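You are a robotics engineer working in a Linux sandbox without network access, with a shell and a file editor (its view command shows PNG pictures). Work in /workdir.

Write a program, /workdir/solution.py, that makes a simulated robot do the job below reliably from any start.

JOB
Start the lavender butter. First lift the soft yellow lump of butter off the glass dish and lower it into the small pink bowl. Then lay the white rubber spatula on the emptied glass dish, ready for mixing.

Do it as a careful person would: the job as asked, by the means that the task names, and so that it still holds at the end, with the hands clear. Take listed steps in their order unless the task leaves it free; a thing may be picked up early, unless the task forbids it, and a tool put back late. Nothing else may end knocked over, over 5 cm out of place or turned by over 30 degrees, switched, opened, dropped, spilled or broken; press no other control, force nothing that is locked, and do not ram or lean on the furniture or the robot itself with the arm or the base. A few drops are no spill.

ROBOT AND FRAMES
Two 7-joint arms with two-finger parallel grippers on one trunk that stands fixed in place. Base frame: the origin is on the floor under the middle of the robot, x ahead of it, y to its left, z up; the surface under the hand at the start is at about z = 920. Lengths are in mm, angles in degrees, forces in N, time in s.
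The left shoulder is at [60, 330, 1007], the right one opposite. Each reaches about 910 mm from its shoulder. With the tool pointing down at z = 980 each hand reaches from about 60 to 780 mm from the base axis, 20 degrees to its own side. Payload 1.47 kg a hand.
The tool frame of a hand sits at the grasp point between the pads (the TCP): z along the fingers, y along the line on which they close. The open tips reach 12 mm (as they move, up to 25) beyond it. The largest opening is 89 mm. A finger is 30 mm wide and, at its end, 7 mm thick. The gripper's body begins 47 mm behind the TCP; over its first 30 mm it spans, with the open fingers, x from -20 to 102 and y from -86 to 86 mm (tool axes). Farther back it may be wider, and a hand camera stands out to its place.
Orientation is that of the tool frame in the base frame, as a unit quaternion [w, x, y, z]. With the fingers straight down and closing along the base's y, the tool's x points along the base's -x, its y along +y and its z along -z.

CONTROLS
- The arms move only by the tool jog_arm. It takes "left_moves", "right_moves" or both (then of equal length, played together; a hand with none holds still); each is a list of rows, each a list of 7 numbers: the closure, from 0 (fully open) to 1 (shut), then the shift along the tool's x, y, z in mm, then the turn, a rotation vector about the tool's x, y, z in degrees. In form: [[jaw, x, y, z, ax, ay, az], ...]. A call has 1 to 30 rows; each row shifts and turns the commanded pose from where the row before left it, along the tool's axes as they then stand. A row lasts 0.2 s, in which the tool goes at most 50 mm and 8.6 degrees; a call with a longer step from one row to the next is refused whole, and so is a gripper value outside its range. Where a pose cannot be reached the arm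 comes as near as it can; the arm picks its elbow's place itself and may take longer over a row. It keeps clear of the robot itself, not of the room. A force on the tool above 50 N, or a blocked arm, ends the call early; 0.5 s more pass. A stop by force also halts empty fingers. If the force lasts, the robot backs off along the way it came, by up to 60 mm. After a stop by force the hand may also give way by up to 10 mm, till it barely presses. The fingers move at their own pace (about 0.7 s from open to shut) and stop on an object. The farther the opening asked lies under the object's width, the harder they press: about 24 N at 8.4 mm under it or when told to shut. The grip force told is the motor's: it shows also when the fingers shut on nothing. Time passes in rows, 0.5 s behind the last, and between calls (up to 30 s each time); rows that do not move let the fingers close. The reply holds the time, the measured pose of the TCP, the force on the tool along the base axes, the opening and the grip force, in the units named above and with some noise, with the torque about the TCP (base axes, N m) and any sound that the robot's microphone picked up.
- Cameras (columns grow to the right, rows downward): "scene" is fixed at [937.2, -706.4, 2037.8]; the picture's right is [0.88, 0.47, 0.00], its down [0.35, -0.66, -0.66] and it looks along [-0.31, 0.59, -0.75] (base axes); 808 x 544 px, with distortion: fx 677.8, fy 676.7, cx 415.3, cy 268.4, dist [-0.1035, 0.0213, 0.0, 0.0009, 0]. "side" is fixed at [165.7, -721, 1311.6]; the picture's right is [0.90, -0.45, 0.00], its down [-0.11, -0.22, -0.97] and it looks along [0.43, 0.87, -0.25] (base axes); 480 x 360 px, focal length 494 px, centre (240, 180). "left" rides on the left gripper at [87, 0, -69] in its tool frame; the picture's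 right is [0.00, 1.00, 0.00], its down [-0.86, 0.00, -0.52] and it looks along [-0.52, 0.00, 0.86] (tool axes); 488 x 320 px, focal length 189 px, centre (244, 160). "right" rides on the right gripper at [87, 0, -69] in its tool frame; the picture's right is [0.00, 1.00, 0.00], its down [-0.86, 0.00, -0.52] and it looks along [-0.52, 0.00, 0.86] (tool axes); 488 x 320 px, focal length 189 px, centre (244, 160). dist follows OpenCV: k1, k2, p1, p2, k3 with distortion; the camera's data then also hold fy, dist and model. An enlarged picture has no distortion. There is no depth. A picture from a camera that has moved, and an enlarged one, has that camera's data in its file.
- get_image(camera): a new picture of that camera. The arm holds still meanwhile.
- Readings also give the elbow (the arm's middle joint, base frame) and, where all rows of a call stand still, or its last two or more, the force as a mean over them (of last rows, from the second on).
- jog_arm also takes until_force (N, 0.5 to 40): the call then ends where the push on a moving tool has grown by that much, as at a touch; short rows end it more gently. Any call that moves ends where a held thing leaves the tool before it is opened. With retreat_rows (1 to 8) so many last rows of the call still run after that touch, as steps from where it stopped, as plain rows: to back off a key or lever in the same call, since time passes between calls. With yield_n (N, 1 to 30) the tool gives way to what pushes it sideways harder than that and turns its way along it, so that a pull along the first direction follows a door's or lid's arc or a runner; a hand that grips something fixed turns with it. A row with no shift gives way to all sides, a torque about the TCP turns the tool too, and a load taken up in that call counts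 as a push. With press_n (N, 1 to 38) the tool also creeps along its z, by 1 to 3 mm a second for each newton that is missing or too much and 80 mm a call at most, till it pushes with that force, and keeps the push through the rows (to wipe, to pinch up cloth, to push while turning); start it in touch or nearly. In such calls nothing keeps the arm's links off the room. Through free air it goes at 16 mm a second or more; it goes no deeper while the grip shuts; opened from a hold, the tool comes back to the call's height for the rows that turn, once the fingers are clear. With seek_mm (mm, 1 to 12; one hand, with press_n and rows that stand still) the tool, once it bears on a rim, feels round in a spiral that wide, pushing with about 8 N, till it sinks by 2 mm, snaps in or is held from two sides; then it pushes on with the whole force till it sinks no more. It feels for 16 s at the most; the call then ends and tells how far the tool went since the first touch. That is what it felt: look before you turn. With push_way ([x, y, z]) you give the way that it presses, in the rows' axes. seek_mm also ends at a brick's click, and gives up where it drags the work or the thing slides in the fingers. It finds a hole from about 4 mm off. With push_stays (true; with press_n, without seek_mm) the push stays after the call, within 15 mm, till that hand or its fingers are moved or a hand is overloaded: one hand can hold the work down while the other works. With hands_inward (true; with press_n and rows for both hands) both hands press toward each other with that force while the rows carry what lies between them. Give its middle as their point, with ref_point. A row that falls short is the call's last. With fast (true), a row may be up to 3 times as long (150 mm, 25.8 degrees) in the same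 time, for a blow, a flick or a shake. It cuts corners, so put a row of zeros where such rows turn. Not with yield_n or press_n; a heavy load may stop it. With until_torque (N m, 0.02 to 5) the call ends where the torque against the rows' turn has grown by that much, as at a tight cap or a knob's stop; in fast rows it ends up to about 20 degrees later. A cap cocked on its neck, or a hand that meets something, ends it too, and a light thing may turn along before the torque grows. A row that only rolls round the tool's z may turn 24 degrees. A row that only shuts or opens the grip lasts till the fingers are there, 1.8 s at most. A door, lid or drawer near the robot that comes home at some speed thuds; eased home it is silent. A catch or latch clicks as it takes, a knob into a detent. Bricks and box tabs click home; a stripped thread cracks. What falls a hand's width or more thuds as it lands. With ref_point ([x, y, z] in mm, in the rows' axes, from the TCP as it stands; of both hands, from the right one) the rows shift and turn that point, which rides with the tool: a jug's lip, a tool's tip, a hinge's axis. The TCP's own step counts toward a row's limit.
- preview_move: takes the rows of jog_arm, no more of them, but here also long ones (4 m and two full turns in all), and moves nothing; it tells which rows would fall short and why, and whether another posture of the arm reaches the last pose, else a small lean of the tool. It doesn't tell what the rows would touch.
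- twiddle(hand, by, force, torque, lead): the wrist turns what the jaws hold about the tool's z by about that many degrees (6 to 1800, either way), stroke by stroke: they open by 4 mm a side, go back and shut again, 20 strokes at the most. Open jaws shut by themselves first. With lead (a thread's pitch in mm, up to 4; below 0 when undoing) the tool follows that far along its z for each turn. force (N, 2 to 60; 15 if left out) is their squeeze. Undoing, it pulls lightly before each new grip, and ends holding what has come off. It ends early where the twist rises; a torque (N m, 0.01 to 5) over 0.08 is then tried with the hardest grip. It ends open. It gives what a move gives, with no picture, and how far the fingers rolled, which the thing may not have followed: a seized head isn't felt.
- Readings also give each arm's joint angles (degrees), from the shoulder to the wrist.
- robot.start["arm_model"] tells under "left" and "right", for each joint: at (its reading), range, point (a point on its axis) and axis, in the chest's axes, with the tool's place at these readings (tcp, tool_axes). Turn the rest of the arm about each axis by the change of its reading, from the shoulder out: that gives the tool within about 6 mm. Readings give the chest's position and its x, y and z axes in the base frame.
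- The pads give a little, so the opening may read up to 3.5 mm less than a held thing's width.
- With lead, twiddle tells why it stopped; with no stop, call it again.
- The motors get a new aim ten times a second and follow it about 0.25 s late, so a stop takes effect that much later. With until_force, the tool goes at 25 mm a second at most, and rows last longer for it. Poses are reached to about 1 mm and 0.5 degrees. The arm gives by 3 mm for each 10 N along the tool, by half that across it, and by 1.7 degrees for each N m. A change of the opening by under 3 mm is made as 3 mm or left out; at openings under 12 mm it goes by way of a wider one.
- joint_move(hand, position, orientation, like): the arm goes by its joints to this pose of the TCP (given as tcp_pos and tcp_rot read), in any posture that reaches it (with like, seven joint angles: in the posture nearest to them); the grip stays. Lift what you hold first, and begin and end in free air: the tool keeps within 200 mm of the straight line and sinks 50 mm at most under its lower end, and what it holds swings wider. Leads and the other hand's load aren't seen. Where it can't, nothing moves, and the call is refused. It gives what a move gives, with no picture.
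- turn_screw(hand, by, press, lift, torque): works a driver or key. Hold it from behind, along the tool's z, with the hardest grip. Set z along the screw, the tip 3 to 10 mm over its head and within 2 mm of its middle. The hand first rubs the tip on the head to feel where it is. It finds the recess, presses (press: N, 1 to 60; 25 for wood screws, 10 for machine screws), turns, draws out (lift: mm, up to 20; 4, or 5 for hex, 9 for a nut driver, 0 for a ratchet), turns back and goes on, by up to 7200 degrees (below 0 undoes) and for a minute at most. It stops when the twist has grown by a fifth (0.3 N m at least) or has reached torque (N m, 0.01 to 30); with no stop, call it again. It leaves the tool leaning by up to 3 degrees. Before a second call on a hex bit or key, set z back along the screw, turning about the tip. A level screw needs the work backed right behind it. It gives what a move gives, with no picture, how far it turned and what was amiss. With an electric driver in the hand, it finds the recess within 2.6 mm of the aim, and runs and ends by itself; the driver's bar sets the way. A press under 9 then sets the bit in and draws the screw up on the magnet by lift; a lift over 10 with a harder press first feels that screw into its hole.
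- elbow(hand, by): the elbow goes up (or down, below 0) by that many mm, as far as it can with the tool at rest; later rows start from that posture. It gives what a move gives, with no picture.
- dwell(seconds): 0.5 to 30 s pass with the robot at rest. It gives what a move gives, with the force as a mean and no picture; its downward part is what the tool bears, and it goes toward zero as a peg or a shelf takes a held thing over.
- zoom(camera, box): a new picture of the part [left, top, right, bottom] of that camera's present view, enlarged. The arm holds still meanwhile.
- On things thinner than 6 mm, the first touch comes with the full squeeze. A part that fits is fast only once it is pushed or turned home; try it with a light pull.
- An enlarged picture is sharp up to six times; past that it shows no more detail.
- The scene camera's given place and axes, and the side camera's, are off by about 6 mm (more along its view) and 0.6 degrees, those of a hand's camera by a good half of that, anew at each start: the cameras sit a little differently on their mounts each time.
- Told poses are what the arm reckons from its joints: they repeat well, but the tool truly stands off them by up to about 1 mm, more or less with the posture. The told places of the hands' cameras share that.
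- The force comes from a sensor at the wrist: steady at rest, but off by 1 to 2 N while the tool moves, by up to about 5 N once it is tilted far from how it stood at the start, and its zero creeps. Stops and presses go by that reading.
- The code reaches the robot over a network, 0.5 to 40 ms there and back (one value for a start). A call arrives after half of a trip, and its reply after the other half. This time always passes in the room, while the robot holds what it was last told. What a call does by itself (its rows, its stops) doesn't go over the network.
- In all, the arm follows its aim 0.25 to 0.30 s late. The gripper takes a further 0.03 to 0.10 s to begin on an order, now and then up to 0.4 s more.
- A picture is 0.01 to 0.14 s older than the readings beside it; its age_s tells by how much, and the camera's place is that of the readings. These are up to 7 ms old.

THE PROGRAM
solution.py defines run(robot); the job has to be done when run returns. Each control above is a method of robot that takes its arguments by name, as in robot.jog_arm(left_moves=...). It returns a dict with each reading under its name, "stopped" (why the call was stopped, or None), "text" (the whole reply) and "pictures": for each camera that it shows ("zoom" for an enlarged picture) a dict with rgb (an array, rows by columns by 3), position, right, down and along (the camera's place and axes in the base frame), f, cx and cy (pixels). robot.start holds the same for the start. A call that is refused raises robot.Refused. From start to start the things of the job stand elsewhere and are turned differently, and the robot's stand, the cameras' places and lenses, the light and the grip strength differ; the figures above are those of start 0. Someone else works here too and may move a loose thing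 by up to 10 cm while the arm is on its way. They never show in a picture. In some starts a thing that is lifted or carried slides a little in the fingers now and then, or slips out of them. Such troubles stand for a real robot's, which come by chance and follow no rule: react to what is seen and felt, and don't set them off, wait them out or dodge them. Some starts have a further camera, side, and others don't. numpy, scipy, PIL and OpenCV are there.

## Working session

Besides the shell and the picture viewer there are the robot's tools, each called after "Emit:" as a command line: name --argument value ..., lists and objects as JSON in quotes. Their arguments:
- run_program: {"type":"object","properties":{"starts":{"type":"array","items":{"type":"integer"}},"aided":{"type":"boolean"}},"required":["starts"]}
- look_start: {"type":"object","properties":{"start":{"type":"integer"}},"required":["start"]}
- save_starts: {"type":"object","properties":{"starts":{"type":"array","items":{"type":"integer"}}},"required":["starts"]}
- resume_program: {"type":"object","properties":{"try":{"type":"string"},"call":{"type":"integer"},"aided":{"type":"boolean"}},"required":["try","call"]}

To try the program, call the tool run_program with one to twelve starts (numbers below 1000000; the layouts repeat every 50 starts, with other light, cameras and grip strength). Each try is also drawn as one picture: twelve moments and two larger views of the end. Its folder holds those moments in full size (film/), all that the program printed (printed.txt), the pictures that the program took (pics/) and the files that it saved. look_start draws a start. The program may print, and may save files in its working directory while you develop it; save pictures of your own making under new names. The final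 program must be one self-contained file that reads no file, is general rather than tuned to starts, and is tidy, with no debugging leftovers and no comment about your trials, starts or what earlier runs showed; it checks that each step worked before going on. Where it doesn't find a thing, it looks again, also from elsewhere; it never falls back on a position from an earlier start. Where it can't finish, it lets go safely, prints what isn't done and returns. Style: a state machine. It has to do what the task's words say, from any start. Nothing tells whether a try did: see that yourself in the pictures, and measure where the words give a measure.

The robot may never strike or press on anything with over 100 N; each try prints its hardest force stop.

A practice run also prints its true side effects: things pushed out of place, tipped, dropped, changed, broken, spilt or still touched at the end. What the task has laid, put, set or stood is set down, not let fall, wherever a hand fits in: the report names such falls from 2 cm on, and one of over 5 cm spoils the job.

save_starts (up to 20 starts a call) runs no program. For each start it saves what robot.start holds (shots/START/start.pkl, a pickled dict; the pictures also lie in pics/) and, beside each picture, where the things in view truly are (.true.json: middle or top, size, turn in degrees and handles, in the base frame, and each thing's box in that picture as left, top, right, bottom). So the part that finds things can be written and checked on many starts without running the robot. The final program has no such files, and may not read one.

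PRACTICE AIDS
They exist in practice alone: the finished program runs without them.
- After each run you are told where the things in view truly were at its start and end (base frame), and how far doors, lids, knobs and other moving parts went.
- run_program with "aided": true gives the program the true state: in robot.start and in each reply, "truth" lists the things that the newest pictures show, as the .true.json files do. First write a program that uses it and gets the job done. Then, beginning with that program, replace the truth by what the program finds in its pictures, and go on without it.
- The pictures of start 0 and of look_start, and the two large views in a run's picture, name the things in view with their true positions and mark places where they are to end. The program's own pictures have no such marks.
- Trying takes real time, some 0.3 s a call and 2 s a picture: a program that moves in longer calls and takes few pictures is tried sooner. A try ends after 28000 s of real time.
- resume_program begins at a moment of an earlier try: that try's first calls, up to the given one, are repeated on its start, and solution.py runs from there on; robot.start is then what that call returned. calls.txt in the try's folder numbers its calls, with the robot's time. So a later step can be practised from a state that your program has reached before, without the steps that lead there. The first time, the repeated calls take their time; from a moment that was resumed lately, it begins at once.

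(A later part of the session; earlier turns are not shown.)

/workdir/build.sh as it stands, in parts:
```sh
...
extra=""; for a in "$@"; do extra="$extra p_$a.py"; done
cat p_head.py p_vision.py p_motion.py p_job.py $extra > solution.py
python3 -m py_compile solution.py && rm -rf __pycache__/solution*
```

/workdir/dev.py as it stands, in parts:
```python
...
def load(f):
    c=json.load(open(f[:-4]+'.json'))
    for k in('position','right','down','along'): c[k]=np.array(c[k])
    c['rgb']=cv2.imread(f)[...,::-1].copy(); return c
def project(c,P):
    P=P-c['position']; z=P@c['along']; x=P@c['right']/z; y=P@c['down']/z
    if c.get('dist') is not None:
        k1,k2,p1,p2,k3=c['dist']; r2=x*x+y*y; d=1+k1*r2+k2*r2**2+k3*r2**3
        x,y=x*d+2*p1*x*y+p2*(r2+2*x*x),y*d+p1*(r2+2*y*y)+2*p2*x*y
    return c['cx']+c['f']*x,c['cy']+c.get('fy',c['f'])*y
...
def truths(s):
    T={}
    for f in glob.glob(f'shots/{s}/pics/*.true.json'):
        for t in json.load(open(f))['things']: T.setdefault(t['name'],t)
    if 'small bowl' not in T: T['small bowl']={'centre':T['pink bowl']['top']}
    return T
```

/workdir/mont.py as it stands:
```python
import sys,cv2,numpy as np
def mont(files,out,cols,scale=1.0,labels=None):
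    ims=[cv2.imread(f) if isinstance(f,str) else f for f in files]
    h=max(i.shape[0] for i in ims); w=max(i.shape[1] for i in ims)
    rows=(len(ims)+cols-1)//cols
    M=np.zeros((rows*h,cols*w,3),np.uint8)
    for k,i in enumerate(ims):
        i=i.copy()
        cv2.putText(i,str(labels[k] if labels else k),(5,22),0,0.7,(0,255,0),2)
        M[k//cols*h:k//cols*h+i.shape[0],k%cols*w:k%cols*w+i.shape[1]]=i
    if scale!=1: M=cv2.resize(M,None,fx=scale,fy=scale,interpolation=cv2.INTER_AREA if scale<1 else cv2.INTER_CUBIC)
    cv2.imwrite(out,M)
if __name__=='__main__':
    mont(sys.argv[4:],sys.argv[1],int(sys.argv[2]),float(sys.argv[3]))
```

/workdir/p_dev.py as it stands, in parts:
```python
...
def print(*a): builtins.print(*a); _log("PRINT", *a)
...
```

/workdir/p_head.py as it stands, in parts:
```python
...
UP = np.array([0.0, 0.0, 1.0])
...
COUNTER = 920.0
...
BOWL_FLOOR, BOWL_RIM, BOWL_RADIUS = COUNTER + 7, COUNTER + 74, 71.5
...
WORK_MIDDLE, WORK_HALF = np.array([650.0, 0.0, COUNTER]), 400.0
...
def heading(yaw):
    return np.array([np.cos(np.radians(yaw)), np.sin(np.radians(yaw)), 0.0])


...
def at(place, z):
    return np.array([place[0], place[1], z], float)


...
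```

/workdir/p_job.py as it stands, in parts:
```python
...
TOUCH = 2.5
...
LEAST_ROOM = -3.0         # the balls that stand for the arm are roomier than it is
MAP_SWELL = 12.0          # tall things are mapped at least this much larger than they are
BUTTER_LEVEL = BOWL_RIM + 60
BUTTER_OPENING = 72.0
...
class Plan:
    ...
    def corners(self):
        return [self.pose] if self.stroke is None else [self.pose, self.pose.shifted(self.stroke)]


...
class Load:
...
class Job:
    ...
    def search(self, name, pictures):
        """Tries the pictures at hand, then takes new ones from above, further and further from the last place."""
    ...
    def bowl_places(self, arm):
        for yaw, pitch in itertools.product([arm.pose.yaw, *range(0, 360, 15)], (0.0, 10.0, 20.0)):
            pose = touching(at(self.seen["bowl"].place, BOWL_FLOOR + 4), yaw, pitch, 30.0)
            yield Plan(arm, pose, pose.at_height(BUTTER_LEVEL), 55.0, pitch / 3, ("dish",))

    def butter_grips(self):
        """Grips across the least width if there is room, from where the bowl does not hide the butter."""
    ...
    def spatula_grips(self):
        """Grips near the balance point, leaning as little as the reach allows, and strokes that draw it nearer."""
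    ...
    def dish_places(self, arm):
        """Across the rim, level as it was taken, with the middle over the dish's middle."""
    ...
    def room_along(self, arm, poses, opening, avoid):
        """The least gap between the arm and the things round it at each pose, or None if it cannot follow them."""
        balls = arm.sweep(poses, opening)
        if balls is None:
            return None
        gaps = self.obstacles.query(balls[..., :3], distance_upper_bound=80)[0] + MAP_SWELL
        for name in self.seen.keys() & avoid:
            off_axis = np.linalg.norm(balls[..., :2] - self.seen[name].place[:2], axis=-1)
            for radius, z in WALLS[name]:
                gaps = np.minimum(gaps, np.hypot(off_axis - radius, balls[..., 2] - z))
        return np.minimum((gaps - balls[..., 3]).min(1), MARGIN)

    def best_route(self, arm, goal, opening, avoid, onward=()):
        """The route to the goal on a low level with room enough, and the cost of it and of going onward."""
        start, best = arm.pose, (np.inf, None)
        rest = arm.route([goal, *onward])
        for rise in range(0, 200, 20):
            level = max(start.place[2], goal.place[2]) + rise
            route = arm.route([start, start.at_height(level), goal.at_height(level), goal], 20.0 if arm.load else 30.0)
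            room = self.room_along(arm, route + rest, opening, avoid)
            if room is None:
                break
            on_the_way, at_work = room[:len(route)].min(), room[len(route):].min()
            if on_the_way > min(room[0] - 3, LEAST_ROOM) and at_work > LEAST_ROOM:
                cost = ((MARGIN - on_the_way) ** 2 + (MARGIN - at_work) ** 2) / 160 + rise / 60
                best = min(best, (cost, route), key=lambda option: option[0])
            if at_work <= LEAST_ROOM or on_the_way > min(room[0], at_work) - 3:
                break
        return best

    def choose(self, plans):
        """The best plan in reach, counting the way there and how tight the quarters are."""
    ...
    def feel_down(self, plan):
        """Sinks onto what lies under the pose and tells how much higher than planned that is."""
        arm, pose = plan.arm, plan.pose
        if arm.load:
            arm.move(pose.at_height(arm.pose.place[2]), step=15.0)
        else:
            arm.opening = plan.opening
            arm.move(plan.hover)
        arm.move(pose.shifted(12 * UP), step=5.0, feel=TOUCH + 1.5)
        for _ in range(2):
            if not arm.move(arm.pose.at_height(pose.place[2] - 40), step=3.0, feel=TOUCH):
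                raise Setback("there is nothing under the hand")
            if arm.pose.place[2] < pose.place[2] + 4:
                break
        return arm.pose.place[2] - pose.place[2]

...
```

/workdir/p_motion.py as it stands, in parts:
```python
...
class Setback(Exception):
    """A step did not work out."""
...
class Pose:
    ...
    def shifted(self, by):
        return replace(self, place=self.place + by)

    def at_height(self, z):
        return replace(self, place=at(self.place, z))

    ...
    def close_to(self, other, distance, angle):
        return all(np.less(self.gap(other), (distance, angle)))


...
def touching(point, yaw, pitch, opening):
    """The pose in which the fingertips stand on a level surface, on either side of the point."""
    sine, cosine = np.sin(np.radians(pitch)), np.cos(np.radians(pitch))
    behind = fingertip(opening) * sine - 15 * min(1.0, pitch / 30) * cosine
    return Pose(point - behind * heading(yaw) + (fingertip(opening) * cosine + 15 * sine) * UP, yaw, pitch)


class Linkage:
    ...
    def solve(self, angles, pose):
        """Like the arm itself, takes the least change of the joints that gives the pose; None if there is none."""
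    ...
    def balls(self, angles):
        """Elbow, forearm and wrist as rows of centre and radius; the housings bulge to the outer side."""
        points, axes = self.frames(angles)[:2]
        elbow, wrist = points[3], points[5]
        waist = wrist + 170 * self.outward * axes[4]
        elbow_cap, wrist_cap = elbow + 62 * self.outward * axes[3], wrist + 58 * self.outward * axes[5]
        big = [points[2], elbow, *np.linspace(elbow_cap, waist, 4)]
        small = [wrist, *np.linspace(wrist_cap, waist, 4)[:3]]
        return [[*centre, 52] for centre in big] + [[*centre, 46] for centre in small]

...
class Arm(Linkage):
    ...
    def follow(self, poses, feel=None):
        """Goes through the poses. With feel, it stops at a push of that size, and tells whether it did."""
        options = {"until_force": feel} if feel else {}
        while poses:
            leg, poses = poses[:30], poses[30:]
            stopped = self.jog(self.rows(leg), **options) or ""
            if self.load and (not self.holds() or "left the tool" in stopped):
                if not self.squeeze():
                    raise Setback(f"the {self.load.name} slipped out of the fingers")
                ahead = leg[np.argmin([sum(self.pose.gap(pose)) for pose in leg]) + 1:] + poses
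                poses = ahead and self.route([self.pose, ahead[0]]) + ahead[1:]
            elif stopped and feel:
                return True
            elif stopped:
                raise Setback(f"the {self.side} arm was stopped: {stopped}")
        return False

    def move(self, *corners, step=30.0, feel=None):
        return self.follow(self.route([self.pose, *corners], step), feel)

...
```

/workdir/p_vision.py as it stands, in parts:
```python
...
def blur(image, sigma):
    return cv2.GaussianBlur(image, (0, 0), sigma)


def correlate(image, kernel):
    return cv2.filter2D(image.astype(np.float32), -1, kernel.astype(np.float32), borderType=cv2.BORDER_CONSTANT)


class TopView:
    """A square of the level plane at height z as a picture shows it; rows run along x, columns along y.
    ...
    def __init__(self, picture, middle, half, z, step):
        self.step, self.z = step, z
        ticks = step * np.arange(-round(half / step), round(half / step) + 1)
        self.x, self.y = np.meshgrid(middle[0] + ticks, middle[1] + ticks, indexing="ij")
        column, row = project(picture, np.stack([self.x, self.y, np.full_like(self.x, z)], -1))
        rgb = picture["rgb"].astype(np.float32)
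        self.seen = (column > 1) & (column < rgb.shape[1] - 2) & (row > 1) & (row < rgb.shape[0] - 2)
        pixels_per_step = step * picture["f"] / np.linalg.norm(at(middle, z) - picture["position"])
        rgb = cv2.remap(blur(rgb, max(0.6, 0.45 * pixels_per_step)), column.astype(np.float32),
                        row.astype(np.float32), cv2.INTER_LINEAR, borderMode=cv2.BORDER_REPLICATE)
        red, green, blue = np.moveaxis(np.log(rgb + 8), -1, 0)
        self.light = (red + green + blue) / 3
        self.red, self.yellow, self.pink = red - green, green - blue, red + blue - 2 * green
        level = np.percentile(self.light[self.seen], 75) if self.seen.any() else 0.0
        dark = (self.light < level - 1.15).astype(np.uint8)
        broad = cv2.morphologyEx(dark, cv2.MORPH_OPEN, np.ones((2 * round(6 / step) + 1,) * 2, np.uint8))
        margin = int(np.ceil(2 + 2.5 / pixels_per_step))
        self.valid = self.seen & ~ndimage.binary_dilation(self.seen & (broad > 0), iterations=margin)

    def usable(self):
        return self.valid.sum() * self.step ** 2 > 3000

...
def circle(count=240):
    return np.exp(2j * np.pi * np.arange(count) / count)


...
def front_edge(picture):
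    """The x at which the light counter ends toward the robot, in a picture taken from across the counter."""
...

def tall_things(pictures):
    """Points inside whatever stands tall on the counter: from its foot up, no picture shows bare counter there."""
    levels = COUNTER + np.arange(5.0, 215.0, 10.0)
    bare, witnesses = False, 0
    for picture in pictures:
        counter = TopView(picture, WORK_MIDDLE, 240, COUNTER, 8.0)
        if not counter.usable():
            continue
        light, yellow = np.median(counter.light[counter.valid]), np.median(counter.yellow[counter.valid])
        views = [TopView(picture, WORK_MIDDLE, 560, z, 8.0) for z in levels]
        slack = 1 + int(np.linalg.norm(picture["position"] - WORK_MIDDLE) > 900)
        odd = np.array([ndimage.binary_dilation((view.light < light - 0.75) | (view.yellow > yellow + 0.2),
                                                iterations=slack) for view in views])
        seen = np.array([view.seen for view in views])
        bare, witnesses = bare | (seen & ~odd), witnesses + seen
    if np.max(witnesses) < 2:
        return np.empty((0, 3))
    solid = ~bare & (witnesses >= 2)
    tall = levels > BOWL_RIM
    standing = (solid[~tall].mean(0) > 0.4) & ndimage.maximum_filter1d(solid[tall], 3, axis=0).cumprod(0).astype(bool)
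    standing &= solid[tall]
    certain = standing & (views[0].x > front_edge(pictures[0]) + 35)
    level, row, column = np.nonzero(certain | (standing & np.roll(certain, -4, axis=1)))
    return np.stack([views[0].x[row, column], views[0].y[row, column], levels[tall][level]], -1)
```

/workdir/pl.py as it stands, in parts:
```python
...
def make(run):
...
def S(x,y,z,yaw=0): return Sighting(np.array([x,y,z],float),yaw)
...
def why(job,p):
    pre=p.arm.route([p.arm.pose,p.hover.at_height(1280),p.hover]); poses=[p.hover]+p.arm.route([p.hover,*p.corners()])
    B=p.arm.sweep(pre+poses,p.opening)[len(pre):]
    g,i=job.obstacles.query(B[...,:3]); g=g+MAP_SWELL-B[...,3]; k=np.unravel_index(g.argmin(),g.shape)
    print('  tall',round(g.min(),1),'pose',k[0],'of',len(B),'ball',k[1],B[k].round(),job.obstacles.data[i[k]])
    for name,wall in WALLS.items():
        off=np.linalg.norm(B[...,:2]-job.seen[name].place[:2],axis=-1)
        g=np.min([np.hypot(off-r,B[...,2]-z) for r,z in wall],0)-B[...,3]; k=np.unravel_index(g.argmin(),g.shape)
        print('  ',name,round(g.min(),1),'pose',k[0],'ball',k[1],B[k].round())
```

View /workdir/v/a.png

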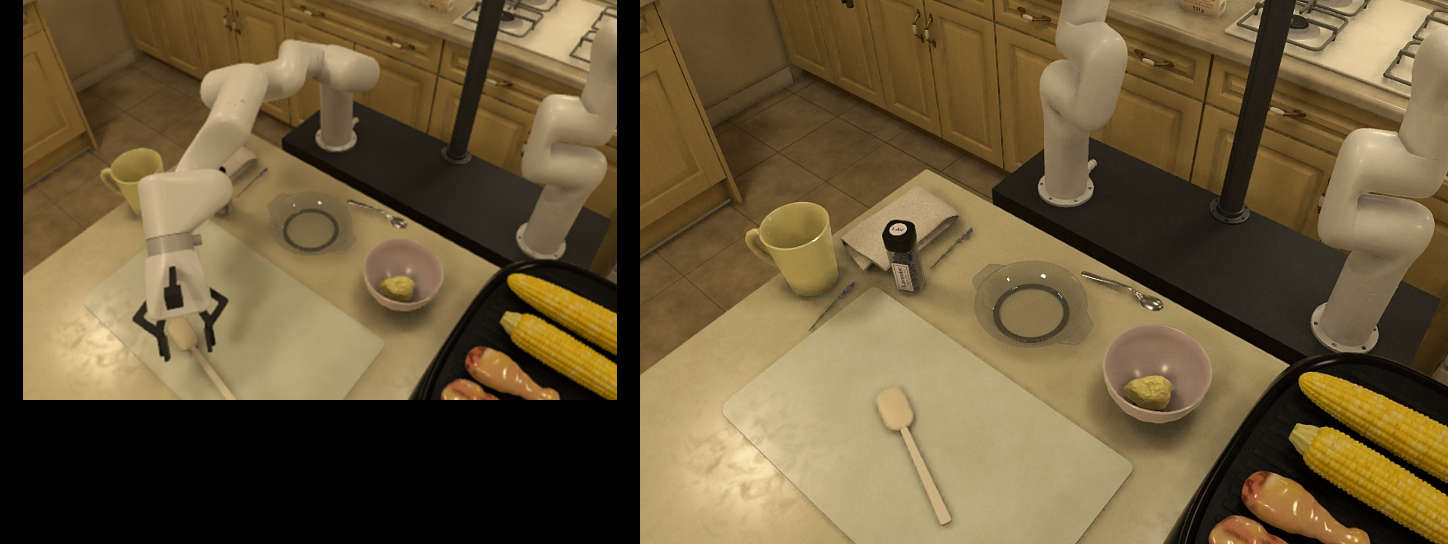

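```bash
cd /workdir && cat > o4.py <<'E'
from pl import *
import sys
rows=[]
for run in sorted(glob.glob('runs/01[3-9]_*')):
    try: txt=open(run+'/log.txt').read()
    except: continue
    m=re.search(r'TRUE jar cap (\[.*?\])',txt)
    if not m: continue
    c=np.array(eval(m[1]))
    try: job=make(run)
    except Exception as e: print(run,e); continue
    P=job.obstacles.data
    pickle.dump((c,P),open('v/map_%s.pkl'%os.path.basename(run),'wb'))
    out=[]
    for el in (90,60,30,0):
        g=[]
        for a in range(0,360,30):
            p=at(c,1045)+23*heading(a)*(el<90)+50*(np.cos(np.radians(el))*heading(a)+np.sin(np.radians(el))*UP)
            g.append(job.obstacles.query(p)[0]-50)
        out.append((round(max(g)),round(np.median(g))))
    print(run,out,flush=True)
E
export OMP_NUM_THREADS=1 OPENBLAS_NUM_THREADS=1; timeout 550 python3 o4.py
```

```text
runs/013_start13 [(1, 1), (15, 6), (12, 5), (6, -1)]
runs/013_start14 [(-5, -5), (24, 8), (34, 11), (37, 13)]
runs/013_start15 [(7, 7), (22, 12), (18, 12), (11, 5)]
runs/013_start23 [(4, 4), (22, 9), (25, 6), (24, 3)]
runs/013_start24 [(2, 2), (19, 7), (24, 7), (18, 3)]
runs/013_start25 [(10, 10), (15, 11), (14, 9), (9, 2)]
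runs/013_start27 [(-8, -8), (16, 2), (16, 3), (10, 0)]
runs/013_start28 [(-13, -13), (8, -7), (5, -2), (5, -5)]
runs/014_start29 [(-8, -8), (17, -4), (25, 1), (25, 3)]
runs/014_start50 [(-13, -13), (15, -4), (14, -1), (11, -4)]
runs/014_start52 [(-13, -13), (14, -3), (14, 2), (11, 2)]
runs/014_start55 [(2, 2), (16, 9), (15, 9), (11, 3)]
runs/014_start59 [(-4, -4), (19, 3), (28, 7), (28, 6)]
runs/014_start66 [(4, 4), (18, 11), (19, 9), (11, 3)]
runs/015_start29 [(-8, -8), (18, -2), (25, 1), (25, 3)]
runs/015_start50 [(-13, -13), (15, -5), (14, -2), (11, -5)]
runs/015_start52 [(-8, -8), (14, -2), (14, 3), (11, 2)]
runs/015_start57 [(0, 0), (15, 7), (16, 7), (13, 2)]
runs/015_start61 [(-7, -7), (10, 4), (11, 6), (12, 4)]
runs/015_start66 [(4, 4), (18, 11), (19, 10), (12, 3)]
runs/016_start50 [(-13, -13), (15, -4), (14, 1), (11, -3)]
runs/016_start52 [(-8, -8), (14, -2), (14, 3), (11, 2)]
runs/016_start53 [(-9, -9), (13, 0), (10, 2), (4, 0)]
runs/016_start58 [(-13, -13), (8, 2), (9, 4), (5, 0)]
runs/016_start62 [(-5, -5), (15, 7), (12, 6), (5, 3)]
runs/016_start66 [(4, 4), (18, 11), (19, 10), (12, 4)]
runs/016_start68 [(89, 89), (135, 89), (152, 89), (158, 89)]
runs/016_start70 [(-5, -5), (18, 3), (20, 5), (22, 2)]
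runs/017_start112 [(-8, -8), (15, 2), (10, 4), (6, 0)]
runs/017_start51 [(-12, -12), (11, -1), (15, 1), (11, -3)]
runs/017_start54 [(-8, -8), (14, -2), (19, 2), (21, 0)]
runs/017_start58 [(-13, -13), (8, 2), (9, 4), (5, 0)]
runs/017_start62 [(-5, -5), (15, 7), (12, 6), (5, 3)]
runs/017_start64 [(-8, -8), (12, -2), (10, 1), (5, 0)]
runs/018_start52 [(-8, -8), (14, -2), (14, 3), (11, 2)]
runs/018_start53 [(-9, -9), (13, 0), (10, 3), (9, 1)]
runs/018_start58 [(-13, -13), (8, 2), (9, 4), (5, 0)]
runs/018_start66 [(4, 4), (18, 11), (16, 9), (11, 3)]
runs/018_start68 [(89, 89), (135, 88), (152, 88), (158, 88)]
runs/018_start71 [(1, 1), (22, 5), (25, 6), (23, 5)]
runs/019_start103 [(-7, -7), (20, 0), (26, 6), (29, 9)]
runs/019_start105 [(2, 2), (17, 10), (13, 8), (3, 1)]
runs/019_start107 [(-1, -1), (22, 2), (23, 3), (21, -1)]
runs/019_start109 [(-7, -7), (12, -1), (15, 3), (7, -1)]
runs/019_start114 [(-5, -5), (15, 1), (16, 3), (13, 2)]
runs/019_start115 [(-7, -7), (11, 1), (8, 0), (4, -1)]
runs/019_start119 [(-8, -8), (12, 1), (9, 3), (4, -1)]
runs/019_start122 [(2, 2), (22, 4), (26, 6), (24, 2)]
runs/019_start123 [(2, 2), (22, 8), (21, 5), (14, -1)]
runs/019_start126 [(0, 0), (16, 9), (16, 11), (10, 7)]
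runs/019_start127 [(10, 10), (23, 12), (25, 10), (21, 7)]
runs/019_start162 [(2, 2), (18, 8), (13, 5), (4, 1)]
```

```bash
cd /workdir && grep -n "MARGIN\|LEAST_ROOM" bak/p_job.py | head -5; cat runs/01[3-9]*/log.txt | grep -o "stopped in row.*" | sed -E 's/row [0-9]+ \([a-z]+ hand\)//' | sort | uniq -c; grep -h "^ *5[89]" runs/019_start123/calls.txt | cut -c1-400; grep -l "the arm w" runs/*/log.txt; python3 - <<'E'
from PIL import Image
import glob,os
fs=sorted(glob.glob('runs/018_start68/pics/*.png')); fs=[f for f in fs if not os.path.basename(f).startswith('000')][:3]
ims=[Image.open(f) for f in fs]
W=Image.new('RGB',(ims[0].width+488,640)); W.paste(ims[0],(0,0)); W.paste(ims[1],(ims[0].width,0)); W.paste(ims[2],(ims[0].width,320)); W.save('v/a.png')
E
```

```text
8:MARGIN = 20.0             # the room wanted round the arm
9:LEAST_ROOM = -15.0        # things are mapped about this much larger than they are
277:        return np.minimum((gaps - balls[..., 3]).min(1), MARGIN)
290:            if on_the_way > min(room[0] - 3, LEAST_ROOM) and at_work > LEAST_ROOM:
291:                cost = (2 * MARGIN - on_the_way - at_work) / 8 + rise / 60
      2 stopped in : the arm 
      3 stopped in : the arm w
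     31 stopped in : the forc
    136 stopped in : the force
    194 stopped in : the force 
      7 stopped in : the held 
     20 stopped in : the held t
58 103.5 s jog_arm
59 105.8 s jog_arm
runs/008_start0/log.txt
runs/013_start14/log.txt
runs/019_start123/log.txt
```

View /workdir/v/a.png

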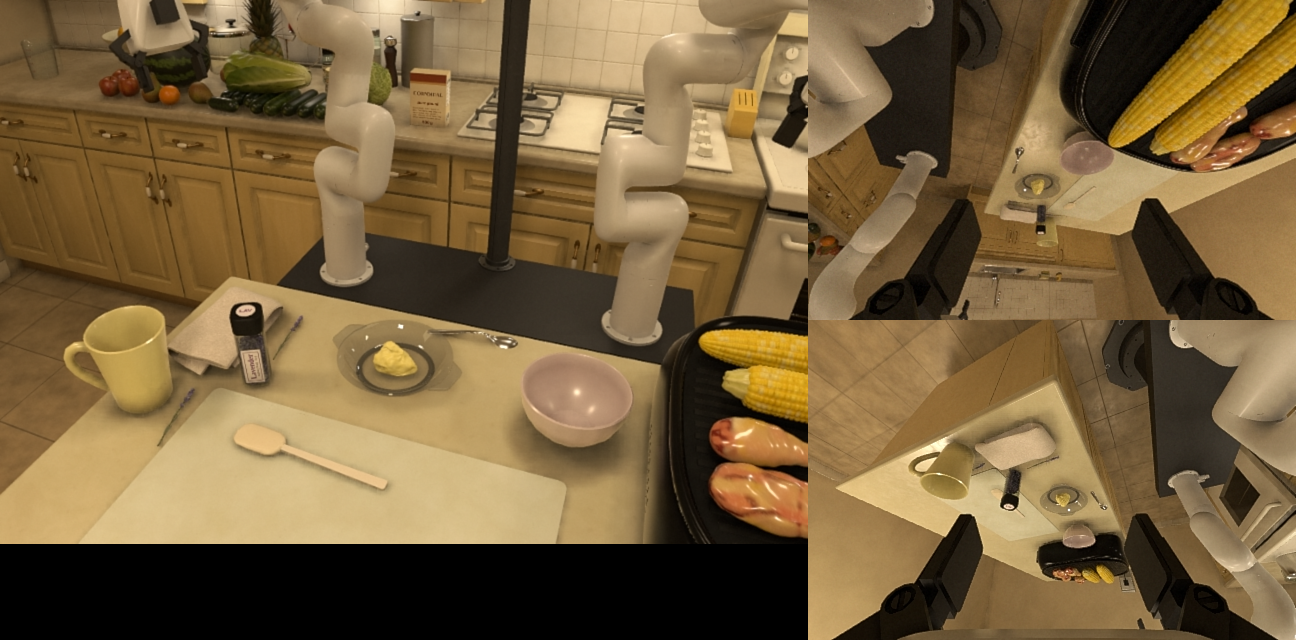

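```bash
cd /workdir && python3 - <<'E'
import json,glob
seen=set()
for f in sorted(glob.glob('shots/1[0-4]/pics/*.true.json')):
    d=json.load(open(f))
    for t in (d if isinstance(d,list) else d.get('things',d)):
        if t['name'] not in seen and f.startswith('shots/12'):
            seen.add(t['name']); print({k:v for k,v in t.items() if k not in('box','corners','own_corners')})
E
grep -n -B3 -A3 "the arm w\|the arm $" runs/013_start14/log.txt runs/008_start0/log.txt | sed -E 's/ F \[[^]]*\]//' | cut -c1-190 | head -40; cat dev.py | head -40
```

```text
{'name': 'butter lump', 'centre': [486.0, -76.0, 938.0], 'top_z': 968.0}
{'name': 'pink bowl', 'top': [411.0, 197.0, 927.0], 'size': [51.0, 51.0], 'yaw': 177.0}
{'name': 'rubber spatula', 'centre': [867.0, -120.0, 928.0], 'size': [220.0, 42.0, 9.0], 'yaw': -84.0, 'tilt': 1, 'foot_top_z': [922.0, 934.0]}
{'name': 'glass dish', 'centre': [485.0, -74.0, 935.0], 'size': [208.0, 170.0, 31.0], 'yaw': 76.0, 'tilt': 0, 'foot_top_z': [920.0, 951.0]}
{'name': 'small bowl', 'centre': [411.0, 197.0, 957.0], 'size': [145.0, 141.0, 74.0], 'yaw': 177.0, 'tilt': 0, 'foot_top_z': [920.0, 994.0]}
{'name': 'jar cap', 'centre': [575.0, -259.0, 1032.0], 'size': [46.0, 44.0, 27.0], 'yaw': 117.0, 'tilt': 0, 'foot_top_z': [1018.0, 1045.0]}
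{'name': 'teaspoon', 'centre': [375.0, 17.0, 928.0], 'size': [147.0, 28.0, 16.0], 'yaw': -83.0, 'tilt': 1, 'foot_top_z': [919.0, 936.0]}
{'name': 'lavender sprig', 'centre': [473.0, -262.0, 924.0], 'size': [114.0, 8.0, 9.0], 'yaw': -176.0, 'tilt': 0, 'foot_top_z': [920.0, 929.0]}
{'name': 'lavender jar', 'centre': [575.0, -259.0, 976.0], 'size': [41.0, 41.0, 112.0], 'yaw': 117.0, 'tilt': 0, 'foot_top_z': [920.0, 1032.0]}
{'name': 'corn cob', 'centre': [478.0, 448.0, 1077.0], 'size': [242.0, 56.0, 56.0], 'yaw': -90.0, 'tilt': 2, 'foot_top_z': [1045.0, 1108.0]}
{'name': 'dish towel', 'centre': [499.0, -354.0, 938.0], 'top_z': 960.0, 'lies_open': 0.2}
{'name': 'chicken drumstick', 'centre': [629.0, 396.0, 1066.0], 'top_z': 1088.0}
runs/013_start14/log.txt-96-   plan left [891.0, 60.0, 947.0] -4 55 open 70.0 along 0.0 DRAW cost 7.8 3.1 room 20 -5 top 990 stretch 632 cpu 0.1
runs/013_start14/log.txt-97-49 t80.3 jog l n1 f ask70 [829.5, 64.3, 989.8] [-4.1, 54.8, 0.2] w 69.9 0.1 q [15, 44, 5, 72, -57, 17, 62] elb 1183 
runs/013_start14/log.txt-98-50 t83.7 jog l n14 f4.0 ask70 [889.4, 59.6, 959.0] [-4.1, 54.7, 0.2] w 69.9 0.0 q [14, 63, 10, 45, -49, 24, 48] elb 1092 
runs/013_start14/log.txt:99:51 t86.2 jog l n18 f2.5 ask70 [891.2, 59.1, 951.5] [-4.6, 56.2, 0.7] w 69.9 0.1 q [15, 64, 8, 45, -50, 21, 50] elb 1087 stopped in row 10 (left hand): the arm w
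runs/013_start14/log.txt-100-52 t88.0 jog l n15 f2.5 ask70 [892.1, 59.8, 949.9] [-4.2, 56.6, 0.3] w 69.9 0.1 q [15, 64, 7, 45, -50, 20, 51] elb 1087 stopped in row 6 (left hand): the force 
runs/013_start14/log.txt-101-   felt None 3.0 pitch 55
runs/013_start14/log.txt-102-53 get_image {'camera': 'left'}
--
runs/008_start0/log.txt-72-41 t87.0 jog l n4 f ask0 [839.5, 13.2, 1000.4] [0.4, 44.9, -0.2] w 10.5 23.6 q [19, 58, 17, 43, -45, 44, 46] elb 1120 
runs/008_start0/log.txt-73-   TRUE rubber spatula [833.0, 13.0, 976.0] 1.0 1 [970.0, 981.0]
runs/008_start0/log.txt-74-   plan dish 13 left [492.0, -72.0, 979.0] -110 44.921836995258346 skew 70 along 0.0  cost 1.5 clear 20 stretch 491 0.0
runs/008_start0/log.txt:75:42 t93.1 jog l n23 f ask0 [491.4, -72.8, 1019.7] [-111.3, 44.1, 1.3] w 10.5 23.8 q [-34, 55, 88, 102, -18, 54, -61] elb 1174 stopped in row 23 (left hand): the arm
runs/008_start0/log.txt-76-   TRUE rubber spatula [494.0, -67.0, 995.0] -110.0 1 [990.0, 1000.0]
runs/008_start0/log.txt:77:PRINT LAY_SPATULA: the left arm was stopped: stopped in row 23 (left hand): the arm was blocked (forearm on something outside); the commanded pose is now the measu
runs/008_start0/log.txt-78-43 t97.7 jog l n19 f ask0 [838.2, 13.2, 1004.1] [0.1, 44.9, -0.1] w 10.5 23.9 q [23, 56, 6, 44, -34, 42, 42] elb 1126 
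runs/008_start0/log.txt-79-   TRUE rubber spatula [832.0, 13.0, 979.0] 1.0 1 [973.0, 985.0]
runs/008_start0/log.txt-80-44 t98.4 jog l n1 f ask0 [839.1, 13.7, 1003.8] [0.7, 44.9, -0.2] w 10.5 24.0 q [23, 57, 5, 43, -34, 42, 43] elb 1123 
import json,cv2,numpy as np,pickle,glob,os
from mont import mont
def load(f):
    c=json.load(open(f[:-4]+'.json'))
    for k in('position','right','down','along'): c[k]=np.array(c[k])
    c['rgb']=cv2.imread(f)[...,::-1].copy(); return c
def project(c,P):
    P=P-c['position']; z=P@c['along']; x=P@c['right']/z; y=P@c['down']/z
    if c.get('dist') is not None:
        k1,k2,p1,p2,k3=c['dist']; r2=x*x+y*y; d=1+k1*r2+k2*r2**2+k3*r2**3
        x,y=x*d+2*p1*x*y+p2*(r2+2*x*x),y*d+p1*(r2+2*y*y)+2*p2*x*y
    return c['cx']+c['f']*x,c['cy']+c.get('fy',c['f'])*y
def patch(c,p,yaw,hx,hy,st=0.25,grid=10):
    a=np.radians(yaw); u=np.array([np.cos(a),np.sin(a),0]); v=np.array([np.sin(a),-np.cos(a),0])
    S,T=np.meshgrid(np.arange(-hx,hx,st),np.arange(-hy,hy,st))
    x,y=project(c,np.array(p,float)+S[...,None]*u+T[...,None]*v)
    im=cv2.remap(c['rgb'],x.astype('f4'),y.astype('f4'),cv2.INTER_LINEAR)[...,::-1].copy()
    if grid:
        for s in range(-(hx//grid)*grid,hx,grid):
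            for t in range(-(hy//grid)*grid,hy,grid): cv2.circle(im,(int((s+hx)/st),int((t+hy)/st)),2 if s%50==0 and t%50==0 else 1,(255,0,0),-1)
    return im
def truths(s):
    T={}
    for f in glob.glob(f'shots/{s}/pics/*.true.json'):
        for t in json.load(open(f))['things']: T.setdefault(t['name'],t)
    if 'small bowl' not in T: T['small bowl']={'centre':T['pink bowl']['top']}
    return T
```

```bash
cd /workdir && python3 - <<'E'
import json,glob
from dev import truths
seen=set()
for s in range(0,30):
    T=truths(s)
    if 'jar cap' not in T: continue
    j=T['jar cap']['centre']
    for n,t in T.items():
        if n not in seen and n in('large mug','electric grill','grill plate','corn cob','chicken thigh','chicken drumstick','grill dial') and 'centre' in t:
            seen.add(n); print(s,n,[t['centre'][0]-j[0],t['centre'][1]-j[1],t['centre'][2]],t.get('size'),t.get('yaw'),t.get('foot_top_z'),t.get('top_z'))
E
cat > o5.py <<'E'
from pl import *
import sys
def tall2(pictures, grow=(14,18), dark=0.75, yel=0.2, foot=0.4):
    ticks = np.arange(-560.0, 561.0, 8.0)
    levels = COUNTER + np.arange(5.0, 225.0, 10.0)
    grid = np.stack(np.meshgrid(WORK_MIDDLE[0] + ticks, WORK_MIDDLE[1] + ticks, levels, indexing="ij"), -1)
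    bare, witnesses = False, 0
    for picture in pictures:
        counter = TopView(picture, WORK_MIDDLE, 240, COUNTER, 8.0)
        if not counter.usable():
            continue
        red, green, blue = np.moveaxis(np.log(blur(picture["rgb"].astype(np.float32), 1.0) + 8), -1, 0)
        odd = ((red + green + blue) / 3 < np.median(counter.light[counter.valid]) - dark) | (green - blue > np.median(counter.yellow[counter.valid]) + yel)
        distance = np.linalg.norm(picture["position"] - WORK_MIDDLE)
        odd = ndimage.distance_transform_edt(~odd) <= grow[int(distance>900)] * picture["f"] / distance
        column, row = project(picture, grid)
        state = ndimage.map_coordinates(odd + 1, [row, column], order=0)
        bare, witnesses = bare | (state == 1), witnesses + (state > 0)
    solid = ~bare & (witnesses >= 2)
    tall = levels > BOWL_RIM
    standing = solid[..., tall] & (solid[..., ~tall].mean(-1, keepdims=True) > foot)
    standing &= ndimage.maximum_filter1d(solid[..., tall], 3).cumprod(-1).astype(bool)
    grid = grid[:, :, tall]
    certain = standing & (grid[..., 0] > front_edge(pictures[0]) + 35)
    return grid[certain | (standing & np.roll(certain, -4, axis=0))]
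def deficit(tree,c,r,top):
    g=[]
    for el in (90,60,30,0):
        for a in range(0,360,30):
            p=at(c,top)+r*heading(a)*(el<90)+50*(np.cos(np.radians(el))*heading(a)+np.sin(np.radians(el))*UP)
            g.append(tree.query(p)[0]-50)
    return round(max(g)),round(np.median(g))
if __name__=='__main__':
  done=set()
  for run in sorted(glob.glob('runs/01[3-9]_*'))[::-1]:
    s=int(run.split('start')[1])
    if s in done: continue
    txt=open(run+'/log.txt').read()
    m=re.search(r'TRUE jar cap (\[.*?\])',txt)
    if not m: continue
    done.add(s)
    c=np.array(eval(m[1])); b=np.array(eval(re.search(r'TRUE small bowl (\[.*?\])',txt)[1]))
    job=make(run)
    out=[]
    for tree in (job.obstacles,cKDTree(tall2(job.pics))):
        out.append((deficit(tree,c,23,1045),deficit(tree,c+(101,-151,0),45,1044),deficit(tree,c+(-97,707-93,0),28,1100)[1],round(tree.query(at(b,1050))[0]),tree.n))
    print(s,*out,flush=True)
E
export OMP_NUM_THREADS=1 OPENBLAS_NUM_THREADS=1; timeout 550 python3 o5.py
```

```text
0 corn cob [-97.0, 707.0, 1077.0] [242.0, 56.0, 56.0] -90.0 [1045.0, 1108.0] None
0 chicken drumstick [54.0, 655.0, 1066.0] None None None 1088.0
4 grill plate [17.0, 737.0, 1048.0] [360.0, 462.0, 16.0] 90.0 [1040.0, 1056.0] None
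4 chicken thigh [127.0, 650.0, 1065.0] None None None 1086.0
21 large mug [101.0, -151.0, 982.0] [145.0, 104.0, 124.0] -54.0 [920.0, 1044.0] None
162 ((18, 2), (6, -18), -22, 113, 19178) ((12, -8), (5, -29), -22, 102, 26124)
127 ((25, 10), (8, -14), -22, 138, 18863) ((11, -7), (7, -26), -24, 133, 23901)
126 ((16, 1), (10, -13), -17, 119, 18946) ((10, -6), (10, -15), -17, 105, 24037)
123 ((22, 2), (8, -21), -22, 119, 25470) ((14, -8), (6, -27), -22, 107, 32373)
122 ((26, 2), (8, -29), -22, 131, 23133) ((8, -11), (8, -30), -31, 115, 27480)
119 ((12, -1), (4, -23), -22, 129, 24457) ((7, -6), (-1, -31), -17, 119, 31581)
115 ((11, -5), (12, -22), -25, 117, 24472) ((6, -12), (10, -27), -31, 108, 28756)
114 ((16, -1), (10, -28), -22, 121, 25695) ((8, -8), (8, -28), -19, 111, 30645)
109 ((15, -5), (3, -26), -25, 113, 25277) ((4, -11), (0, -28), -31, 108, 29373)
107 ((23, -1), (3, -31), -22, 132, 28964) ((7, -12), (2, -31), -24, 121, 34326)
105 ((17, 3), (12, -17), -25, 136, 21859) ((9, -6), (12, -29), -30, 130, 31230)
103 ((29, -2), (5, -25), -25, 113, 20710) ((2, -12), (-1, -26), -31, 103, 25707)
71 ((25, 1), (12, -26), -25, 118, 25689) ((12, -7), (8, -27), -31, 104, 29962)
68 ((158, 89), (18, -14), -25, 121, 21971) ((6, -7), (11, -19), -31, 109, 27734)
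66 ((18, 4), (7, -17), -27, 121, 26452) ((15, -4), (7, -26), -32, 110, 30843)
58 ((9, -5), (7, -27), -22, 113, 24447) ((7, -11), (5, -25), -24, 108, 28285)
53 ((13, -1), (9, -26), -25, 116, 19579) ((4, -9), (9, -26), -31, 104, 23875)
52 ((14, -5), (1, -21), -22, 116, 25700) ((7, -9), (0, -25), -24, 113, 31984)
64 ((12, -4), (-1, -27), -22, 115, 25688) ((3, -14), (-1, -31), -24, 107, 30510)
62 ((15, 2), (8, -24), -22, 108, 23761) ((8, -5), (5, -26), -24, 103, 27862)
54 ((21, -6), (-1, -27), -22, 107, 25222) ((9, -14), (-1, -29), -19, 98, 29984)
51 ((15, -7), (4, -27), -25, 118, 26722) ((7, -10), (4, -30), -31, 108, 30832)
112 ((15, -2), (8, -27), -22, 108, 24203) ((9, -8), (5, -28), -24, 95, 28805)
70 ((22, 1), (8, -20), -22, 109, 25925) ((10, -8), (5, -26), -24, 91, 31564)
50 ((15, -8), (8, -28), -17, 132, 26793) ((10, -12), (6, -29), -17, 116, 29914)
61 ((12, 3), (1, -20), -22, 111, 22417) ((6, -7), (-2, -27), -22, 105, 28504)
57 ((16, 3), (9, -26), -17, 122, 25615) ((10, -6), (5, -31), -17, 110, 31522)
29 ((25, -3), (14, -17), -27, 121, 23483) ((7, -8), (13, -26), -31, 103, 31410)
59 ((28, 0), (4, -27), -25, 120, 26275) ((4, -13), (3, -28), -31, 113, 31016)
55 ((16, 4), (11, -11), -25, 129, 21246) ((9, -4), (7, -27), -31, 121, 28907)
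28 ((8, -6), (7, -31), -22, 126, 25754) ((3, -10), (6, -31), -19, 117, 29466)
27 ((16, -1), (8, -18), -17, 119, 20775) ((11, -10), (12, -22), -18, 104, 25626)
25 ((15, 10), (4, -29), -22, 119, 23814) ((10, -11), (2, -28), -24, 99, 29837)
24 ((24, 2), (7, -25), -17, 130, 28274) ((12, -5), (5, -29), -17, 117, 33009)
23 ((25, 4), (8, -28), -22, 136, 28101) ((8, -13), (5, -29), -22, 121, 33161)
15 ((22, 7), (5, -19), -25, 133, 19947) ((10, -7), (4, -21), -31, 109, 23996)
14 ((37, 5), (5, -29), -17, 117, 28125) ((7, -9), (4, -30), -17, 109, 32927)
13 ((15, 1), (8, -28), -22, 122, 24797) ((7, -12), (8, -29), -24, 104, 31848)
```

```bash
cd /workdir && cp p_vision.py p_job.py p_motion.py p_head.py /tmp/ && python3 - <<'E'
s=open('p_vision.py').read()
old=s[s.index('def tall_things('):]
new='''def unlike_counter(picture, counter):
    """The pixels that are darker or yellower than the counter, with a margin for labels and for the camera's aim."""
    red, green, blue = log_colours(blur(picture["rgb"].astype(np.float32), 1.0))
    dark = (red + green + blue) / 3 < np.median(counter.light[counter.valid]) - 0.75
    yellow = green - blue > np.median(counter.yellow[counter.valid]) + 0.2
    distance = np.linalg.norm(picture["position"] - WORK_MIDDLE)
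    margin = 18.0 if distance > 900 else 14.0
    return ndimage.distance_transform_edt(~(dark | yellow)) <= margin * picture["f"] / distance


def tall_things(pictures):
    """Points inside whatever stands tall on the counter: from its foot up, no picture shows bare counter there."""
    ticks, levels = np.arange(-560.0, 561.0, 8.0), np.arange(5.0, 225.0, 10.0)
    grid = WORK_MIDDLE + np.stack(np.meshgrid(ticks, ticks, levels, indexing="ij"), -1)
    objections, witnesses = np.zeros((2, *grid.shape[:3]), int)
    for picture in pictures:
        counter = TopView(picture, WORK_MIDDLE, 240, COUNTER, 8.0)
        if counter.usable():
            odd, pixels = unlike_counter(picture, counter), project(picture, grid)[::-1]
            witnesses += ndimage.map_coordinates(odd, pixels, order=0)
            objections += ndimage.map_coordinates(~odd, pixels, order=0)
    solid, tall = (witnesses >= 2) & (objections == 0), COUNTER + levels > BOWL_RIM
    standing = solid[..., tall] & (solid[..., ~tall].mean(-1, keepdims=True) > 0.4)
    standing &= ndimage.maximum_filter1d(solid[..., tall], 3).cumprod(-1).astype(bool)
    certain = standing & (grid[:, :, tall, 0] > front_edge(pictures[0]) + 35)
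    return grid[:, :, tall][certain | (standing & np.roll(certain, -4, axis=0))]
'''
s=s.replace(old,new)
s=s.replace('''def correlate(image''','''def log_colours(rgb):
    return np.moveaxis(np.log(rgb + 8), -1, 0)


def correlate(image''')
s=s.replace("red, green, blue = np.moveaxis(np.log(rgb + 8), -1, 0)","red, green, blue = log_colours(rgb)")
open('p_vision.py','w').write(s)
s=open('p_job.py').read()
s=s.replace("MAP_SWELL = 12.0          # tall things are mapped at least this much larger than they are\n","")
s=s.replace("distance_upper_bound=80)[0] + MAP_SWELL","distance_upper_bound=100)[0]")
s=s.replace("** 2) / 160 + rise","** 2) / 130 + rise")
s=s.replace('''        arm.move(pose.shifted(12 * UP), step=5.0, feel=TOUCH + 1.5)
''','''        just_above = pose.shifted(12 * UP)
        if not arm.move(just_above, step=5.0, feel=TOUCH + 1.5) and not arm.pose.close_to(just_above, 10.0, 6.0):
            raise Setback(f"the {arm.side} arm fell short")
''')
open('p_job.py','w').write(s)
s=open('p_motion.py').read()
s=s.replace("[[*centre, 52] for centre in big] + [[*centre, 46] for centre in small]","[[*centre, 58] for centre in big] + [[*centre, 56] for centre in small]")
s=s.replace('''            elif stopped and feel:''','''            elif feel and "the force" in stopped:''')
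open('p_motion.py','w').write(s)
s=open('pl.py').read()
s=s.replace("g+MAP_SWELL-","g-")
open('pl.py','w').write(s)
E
cat > o6.py <<'E'
from pl import *
def goto(job,p,poses=()):
    arm=p.arm
    c,route=job.best_route(arm,p.hover,p.opening,p.avoid,p.corners())
    room=job.room_along(arm,route+arm.route([p.hover,*p.corners()]),p.opening,p.avoid)
    info=(p.arm.side[0],round(p.pose.pitch),'H' if p.stroke is not None else '',round(room[:len(route)].min()),round(room[len(route):].min()))
    q=arm.angles
    allp=route+arm.route([p.hover,p.pose,*poses])
    for pose in allp: q=arm.solve(q,pose)
    arm.reply=dict(arm.reply); arm.reply[arm.side+'_joint angles']=q; arm.reply[arm.side+'_tcp_pos']=allp[-1].place
    arm.reply[arm.side+'_tcp_rot']=np.roll(Rotation.from_matrix(allp[-1].axes).as_quat(),1)
    return info
def sim(run,move=None):
    job=make(run); s=int(run.split('start')[1])%50; T=truths(s)
    home=[a.reply for a in job.arms]
    txt=open(run+'/log.txt').read()
    m=re.search(r'find butter .* \(\[(.*?)\], (.*?),',txt)
    job.seen={'dish':S(*T['glass dish']['centre'][:2],922),'bowl':S(*T['small bowl']['centre'][:2],994),'butter':S(*eval(m[1]),float(m[2])),'spatula':S(*T['rubber spatula']['centre'][:2],929,T['rubber spatula']['yaw'])}
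    out=[]
    p=job.choose(job.butter_grips())
    if not p: return ['NO BUTTER']
    out.append(goto(job,p,[p.pose.at_height(BUTTER_LEVEL)])); arm=p.arm
    arm.load=Load("butter", p.pose, np.zeros(3), [(0, 0, -5, 30)])
    p=job.choose(job.bowl_places(arm))
    out.append(goto(job,p) if p else 'NO BOWL'); arm.load=None
    for a,h in zip(job.arms,home): a.reply=h
    p=job.choose(job.spatula_grips())
    if not p: return out+['NO SPATULA']
    out.append(goto(job,p,[p.pose.shifted(48*UP)])); arm=p.arm
    if p.stroke is not None: return out
    pose=p.pose
    way = heading(pose.yaw) * np.sign(np.cos(np.radians(pose.yaw - job.seen["spatula"].yaw)))
    middle = (-touching(np.zeros(3), pose.yaw, pose.pitch, 10.0).place - p.along * way) @ pose.axes
    arm.load=Load("spatula", pose, middle, [(*(middle + far * way @ pose.axes), 20) for far in np.linspace(-95, 95, 7)])
    p=job.choose(job.dish_places(arm))
    out.append(goto(job,p) if p else 'NO DISH')
    return out
if __name__=='__main__':
  done=set()
  for run in sorted(glob.glob('runs/01[0-9]_*'))[::-1]:
    s=int(run.split('start')[1])%50
    if s in done or s%2!=int(sys.argv[1]) or 'joi r' not in open(run+'/log.txt').read(): continue
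    done.add(s); t=time.time()
    print(s,*sim(run),round(time.time()-t),flush=True)
E
export OMP_NUM_THREADS=1 OPENBLAS_NUM_THREADS=1; (timeout 550 python3 o6.py 0 > v/o0.txt 2>&1 &  timeout 550 python3 o6.py 1 > v/o1.txt 2>&1; wait); cat v/o0.txt v/o1.txt | sort -n
```

```text
0 ('l', 0, '', 35, 35) ('l', 0, '', 35, 35) ('r', 50, '', 35, 35) ('r', 50, '', 35, 35) 1
1 ('l', 0, '', 35, 35) ('l', 0, '', 35, 35) ('l', 55, 'H', 35, 27) 1
2 ('l', 0, '', 35, 35) ('l', 0, '', 35, 35) ('l', 25, '', 35, 33) ('l', 25, '', 35, 35) 1
3 ('l', 0, '', 35, 35) ('l', 0, '', 35, 35) ('l', 30, '', 35, 35) ('l', 30, '', 35, 35) 1
4 ('l', 0, '', 35, 35) ('l', 0, '', 35, 33) ('r', 45, 'H', 35, 35) 1
5 ('l', 20, '', 34, 23) ('l', 0, '', 35, 35) ('r', 0, '', 35, 30) ('r', 0, '', 11, 13) 6
6 ('l', 0, '', 35, 35) ('l', 0, '', 35, 32) ('l', 10, '', 35, 30) ('l', 10, '', 35, 35) 1
7 ('l', 0, '', 35, 35) ('l', 0, '', 35, 32) ('r', 0, '', 35, 35) ('r', 0, '', 35, 35) 1
8 ('r', 50, '', 31, 18) ('r', 0, '', 35, 35) ('l', 50, 'H', 35, 32) 4
9 ('l', 0, '', 35, 35) ('l', 0, '', 35, 34) ('r', 40, '', 35, 35) ('r', 40, '', 35, 35) 1
10 ('l', 0, '', 35, 35) ('l', 0, '', 35, 31) ('r', 25, '', 35, 35) ('r', 25, '', 35, 35) 1
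11 ('l', 0, '', 35, 35) ('l', 0, '', 35, 35) ('r', 35, '', 35, 35) ('r', 35, '', 35, 35) 1
12 ('r', 0, '', 35, 35) ('r', 0, '', 35, 35) ('r', 50, 'H', 35, 26) 1
13 ('l', 0, '', 35, 35) ('l', 0, '', 35, 32) ('l', 35, '', 35, 35) ('l', 35, '', 35, 35) 1
14 ('l', 0, '', 35, 35) ('l', 0, '', 35, 35) ('l', 55, 'H', 35, 27) 1
15 ('l', 0, '', 35, 35) ('l', 0, '', 35, 34) ('l', 40, '', 35, 31) ('l', 40, '', 35, 35) 1
16 ('l', 0, '', 35, 35) ('l', 0, '', 35, 33) ('r', 15, '', 35, 35) ('r', 15, '', 35, 35) 1
17 ('l', 50, '', 35, 24) ('l', 0, '', 9, 32) ('l', 45, '', 35, 35) NO DISH 4
18 ('l', 0, '', 35, 35) ('l', 0, '', 35, 33) ('r', 30, '', 35, 26) ('r', 30, '', 35, 35) 3
19 ('l', 0, '', 35, 35) ('l', 0, '', 35, 35) ('l', 15, '', 35, 28) ('l', 15, '', 32, 35) 2
20 ('l', 0, '', 35, 35) ('l', 0, '', 35, 33) ('l', 40, 'H', 35, 30) 1
21 ('l', 50, '', 33, 19) ('l', 0, '', 25, 29) ('l', 5, '', 35, 27) ('l', 5, '', -2, 8) 6
22 ('l', 0, '', 35, 35) ('l', 0, '', 35, 35) ('l', 55, 'H', 35, 35) 2
23 ('l', 0, '', 35, 35) ('l', 0, '', 35, 35) ('r', 35, '', 35, 29) ('r', 35, '', 35, 35) 1
24 ('l', 0, '', 35, 35) ('l', 0, '', 35, 35) ('r', 50, '', 35, 35) ('r', 50, '', 35, 35) 1
25 ('l', 0, '', 35, 32) ('l', 0, '', 35, 33) ('r', 35, '', 35, 35) ('r', 35, '', 35, 35) 1
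26 ('l', 0, '', 35, 35) ('l', 0, '', 35, 35) ('l', 55, '', 35, 35) ('l', 55, '', 35, 35) 1
27 ('l', 0, '', 35, 35) ('l', 0, '', 35, 35) ('r', 40, '', 35, 35) ('r', 40, '', 35, 35) 1
28 ('l', 30, '', 35, 22) ('l', 0, '', 35, 35) ('l', 20, '', 35, 31) ('l', 20, '', 5, 9) 4
29 ('l', 20, '', 35, 25) ('l', 0, '', 34, 34) ('l', 0, '', 35, 35) ('l', 0, '', -1, 14) 3
```

```bash
cd /workdir && cat > o7.py <<'E'
from pl import *
tiles=[]
for s in map(int,sys.argv[1:]):
    run=[r for r in sorted(glob.glob('runs/01[0-9]_*'))[::-1] if int(r.split('start')[1])%50==s and 'joi r' in open(r+'/log.txt').read()][0]
    job=make(run); P=job.obstacles.data; T=truths(s)
    H=np.zeros((141,141))
    np.maximum.at(H,(np.round((P[:,0]-90)/8).astype(int),np.round((P[:,1]+560)/8).astype(int)),P[:,2]-980)
    im=cv2.applyColorMap(np.clip(H*1.6,0,255).astype('u1'),cv2.COLORMAP_JET); im[H==0]=255
    im=cv2.resize(im,None,fx=3,fy=3,interpolation=0)
    for n,r in(('glass dish',85),('small bowl',71),('jar cap',23)):
        if n in T: c=T[n]['centre']; cv2.circle(im,(int((c[1]+564)/8*3),int((c[0]-86)/8*3)),int(r/8*3),(0,0,0),1)
    cv2.putText(im,run,(5,15),0,.5,(0,0,0)); tiles.append(im[:330])
while len(tiles)%3: tiles.append(tiles[0]*0)
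cv2.imwrite('v/a.png',np.vstack([np.hstack(tiles[i:i+3]) for i in range(0,len(tiles),3)]))
E
export OMP_NUM_THREADS=1 OPENBLAS_NUM_THREADS=1; timeout 550 python3 o7.py 5 8 17 21 28 29
```

```text
(no output)
```

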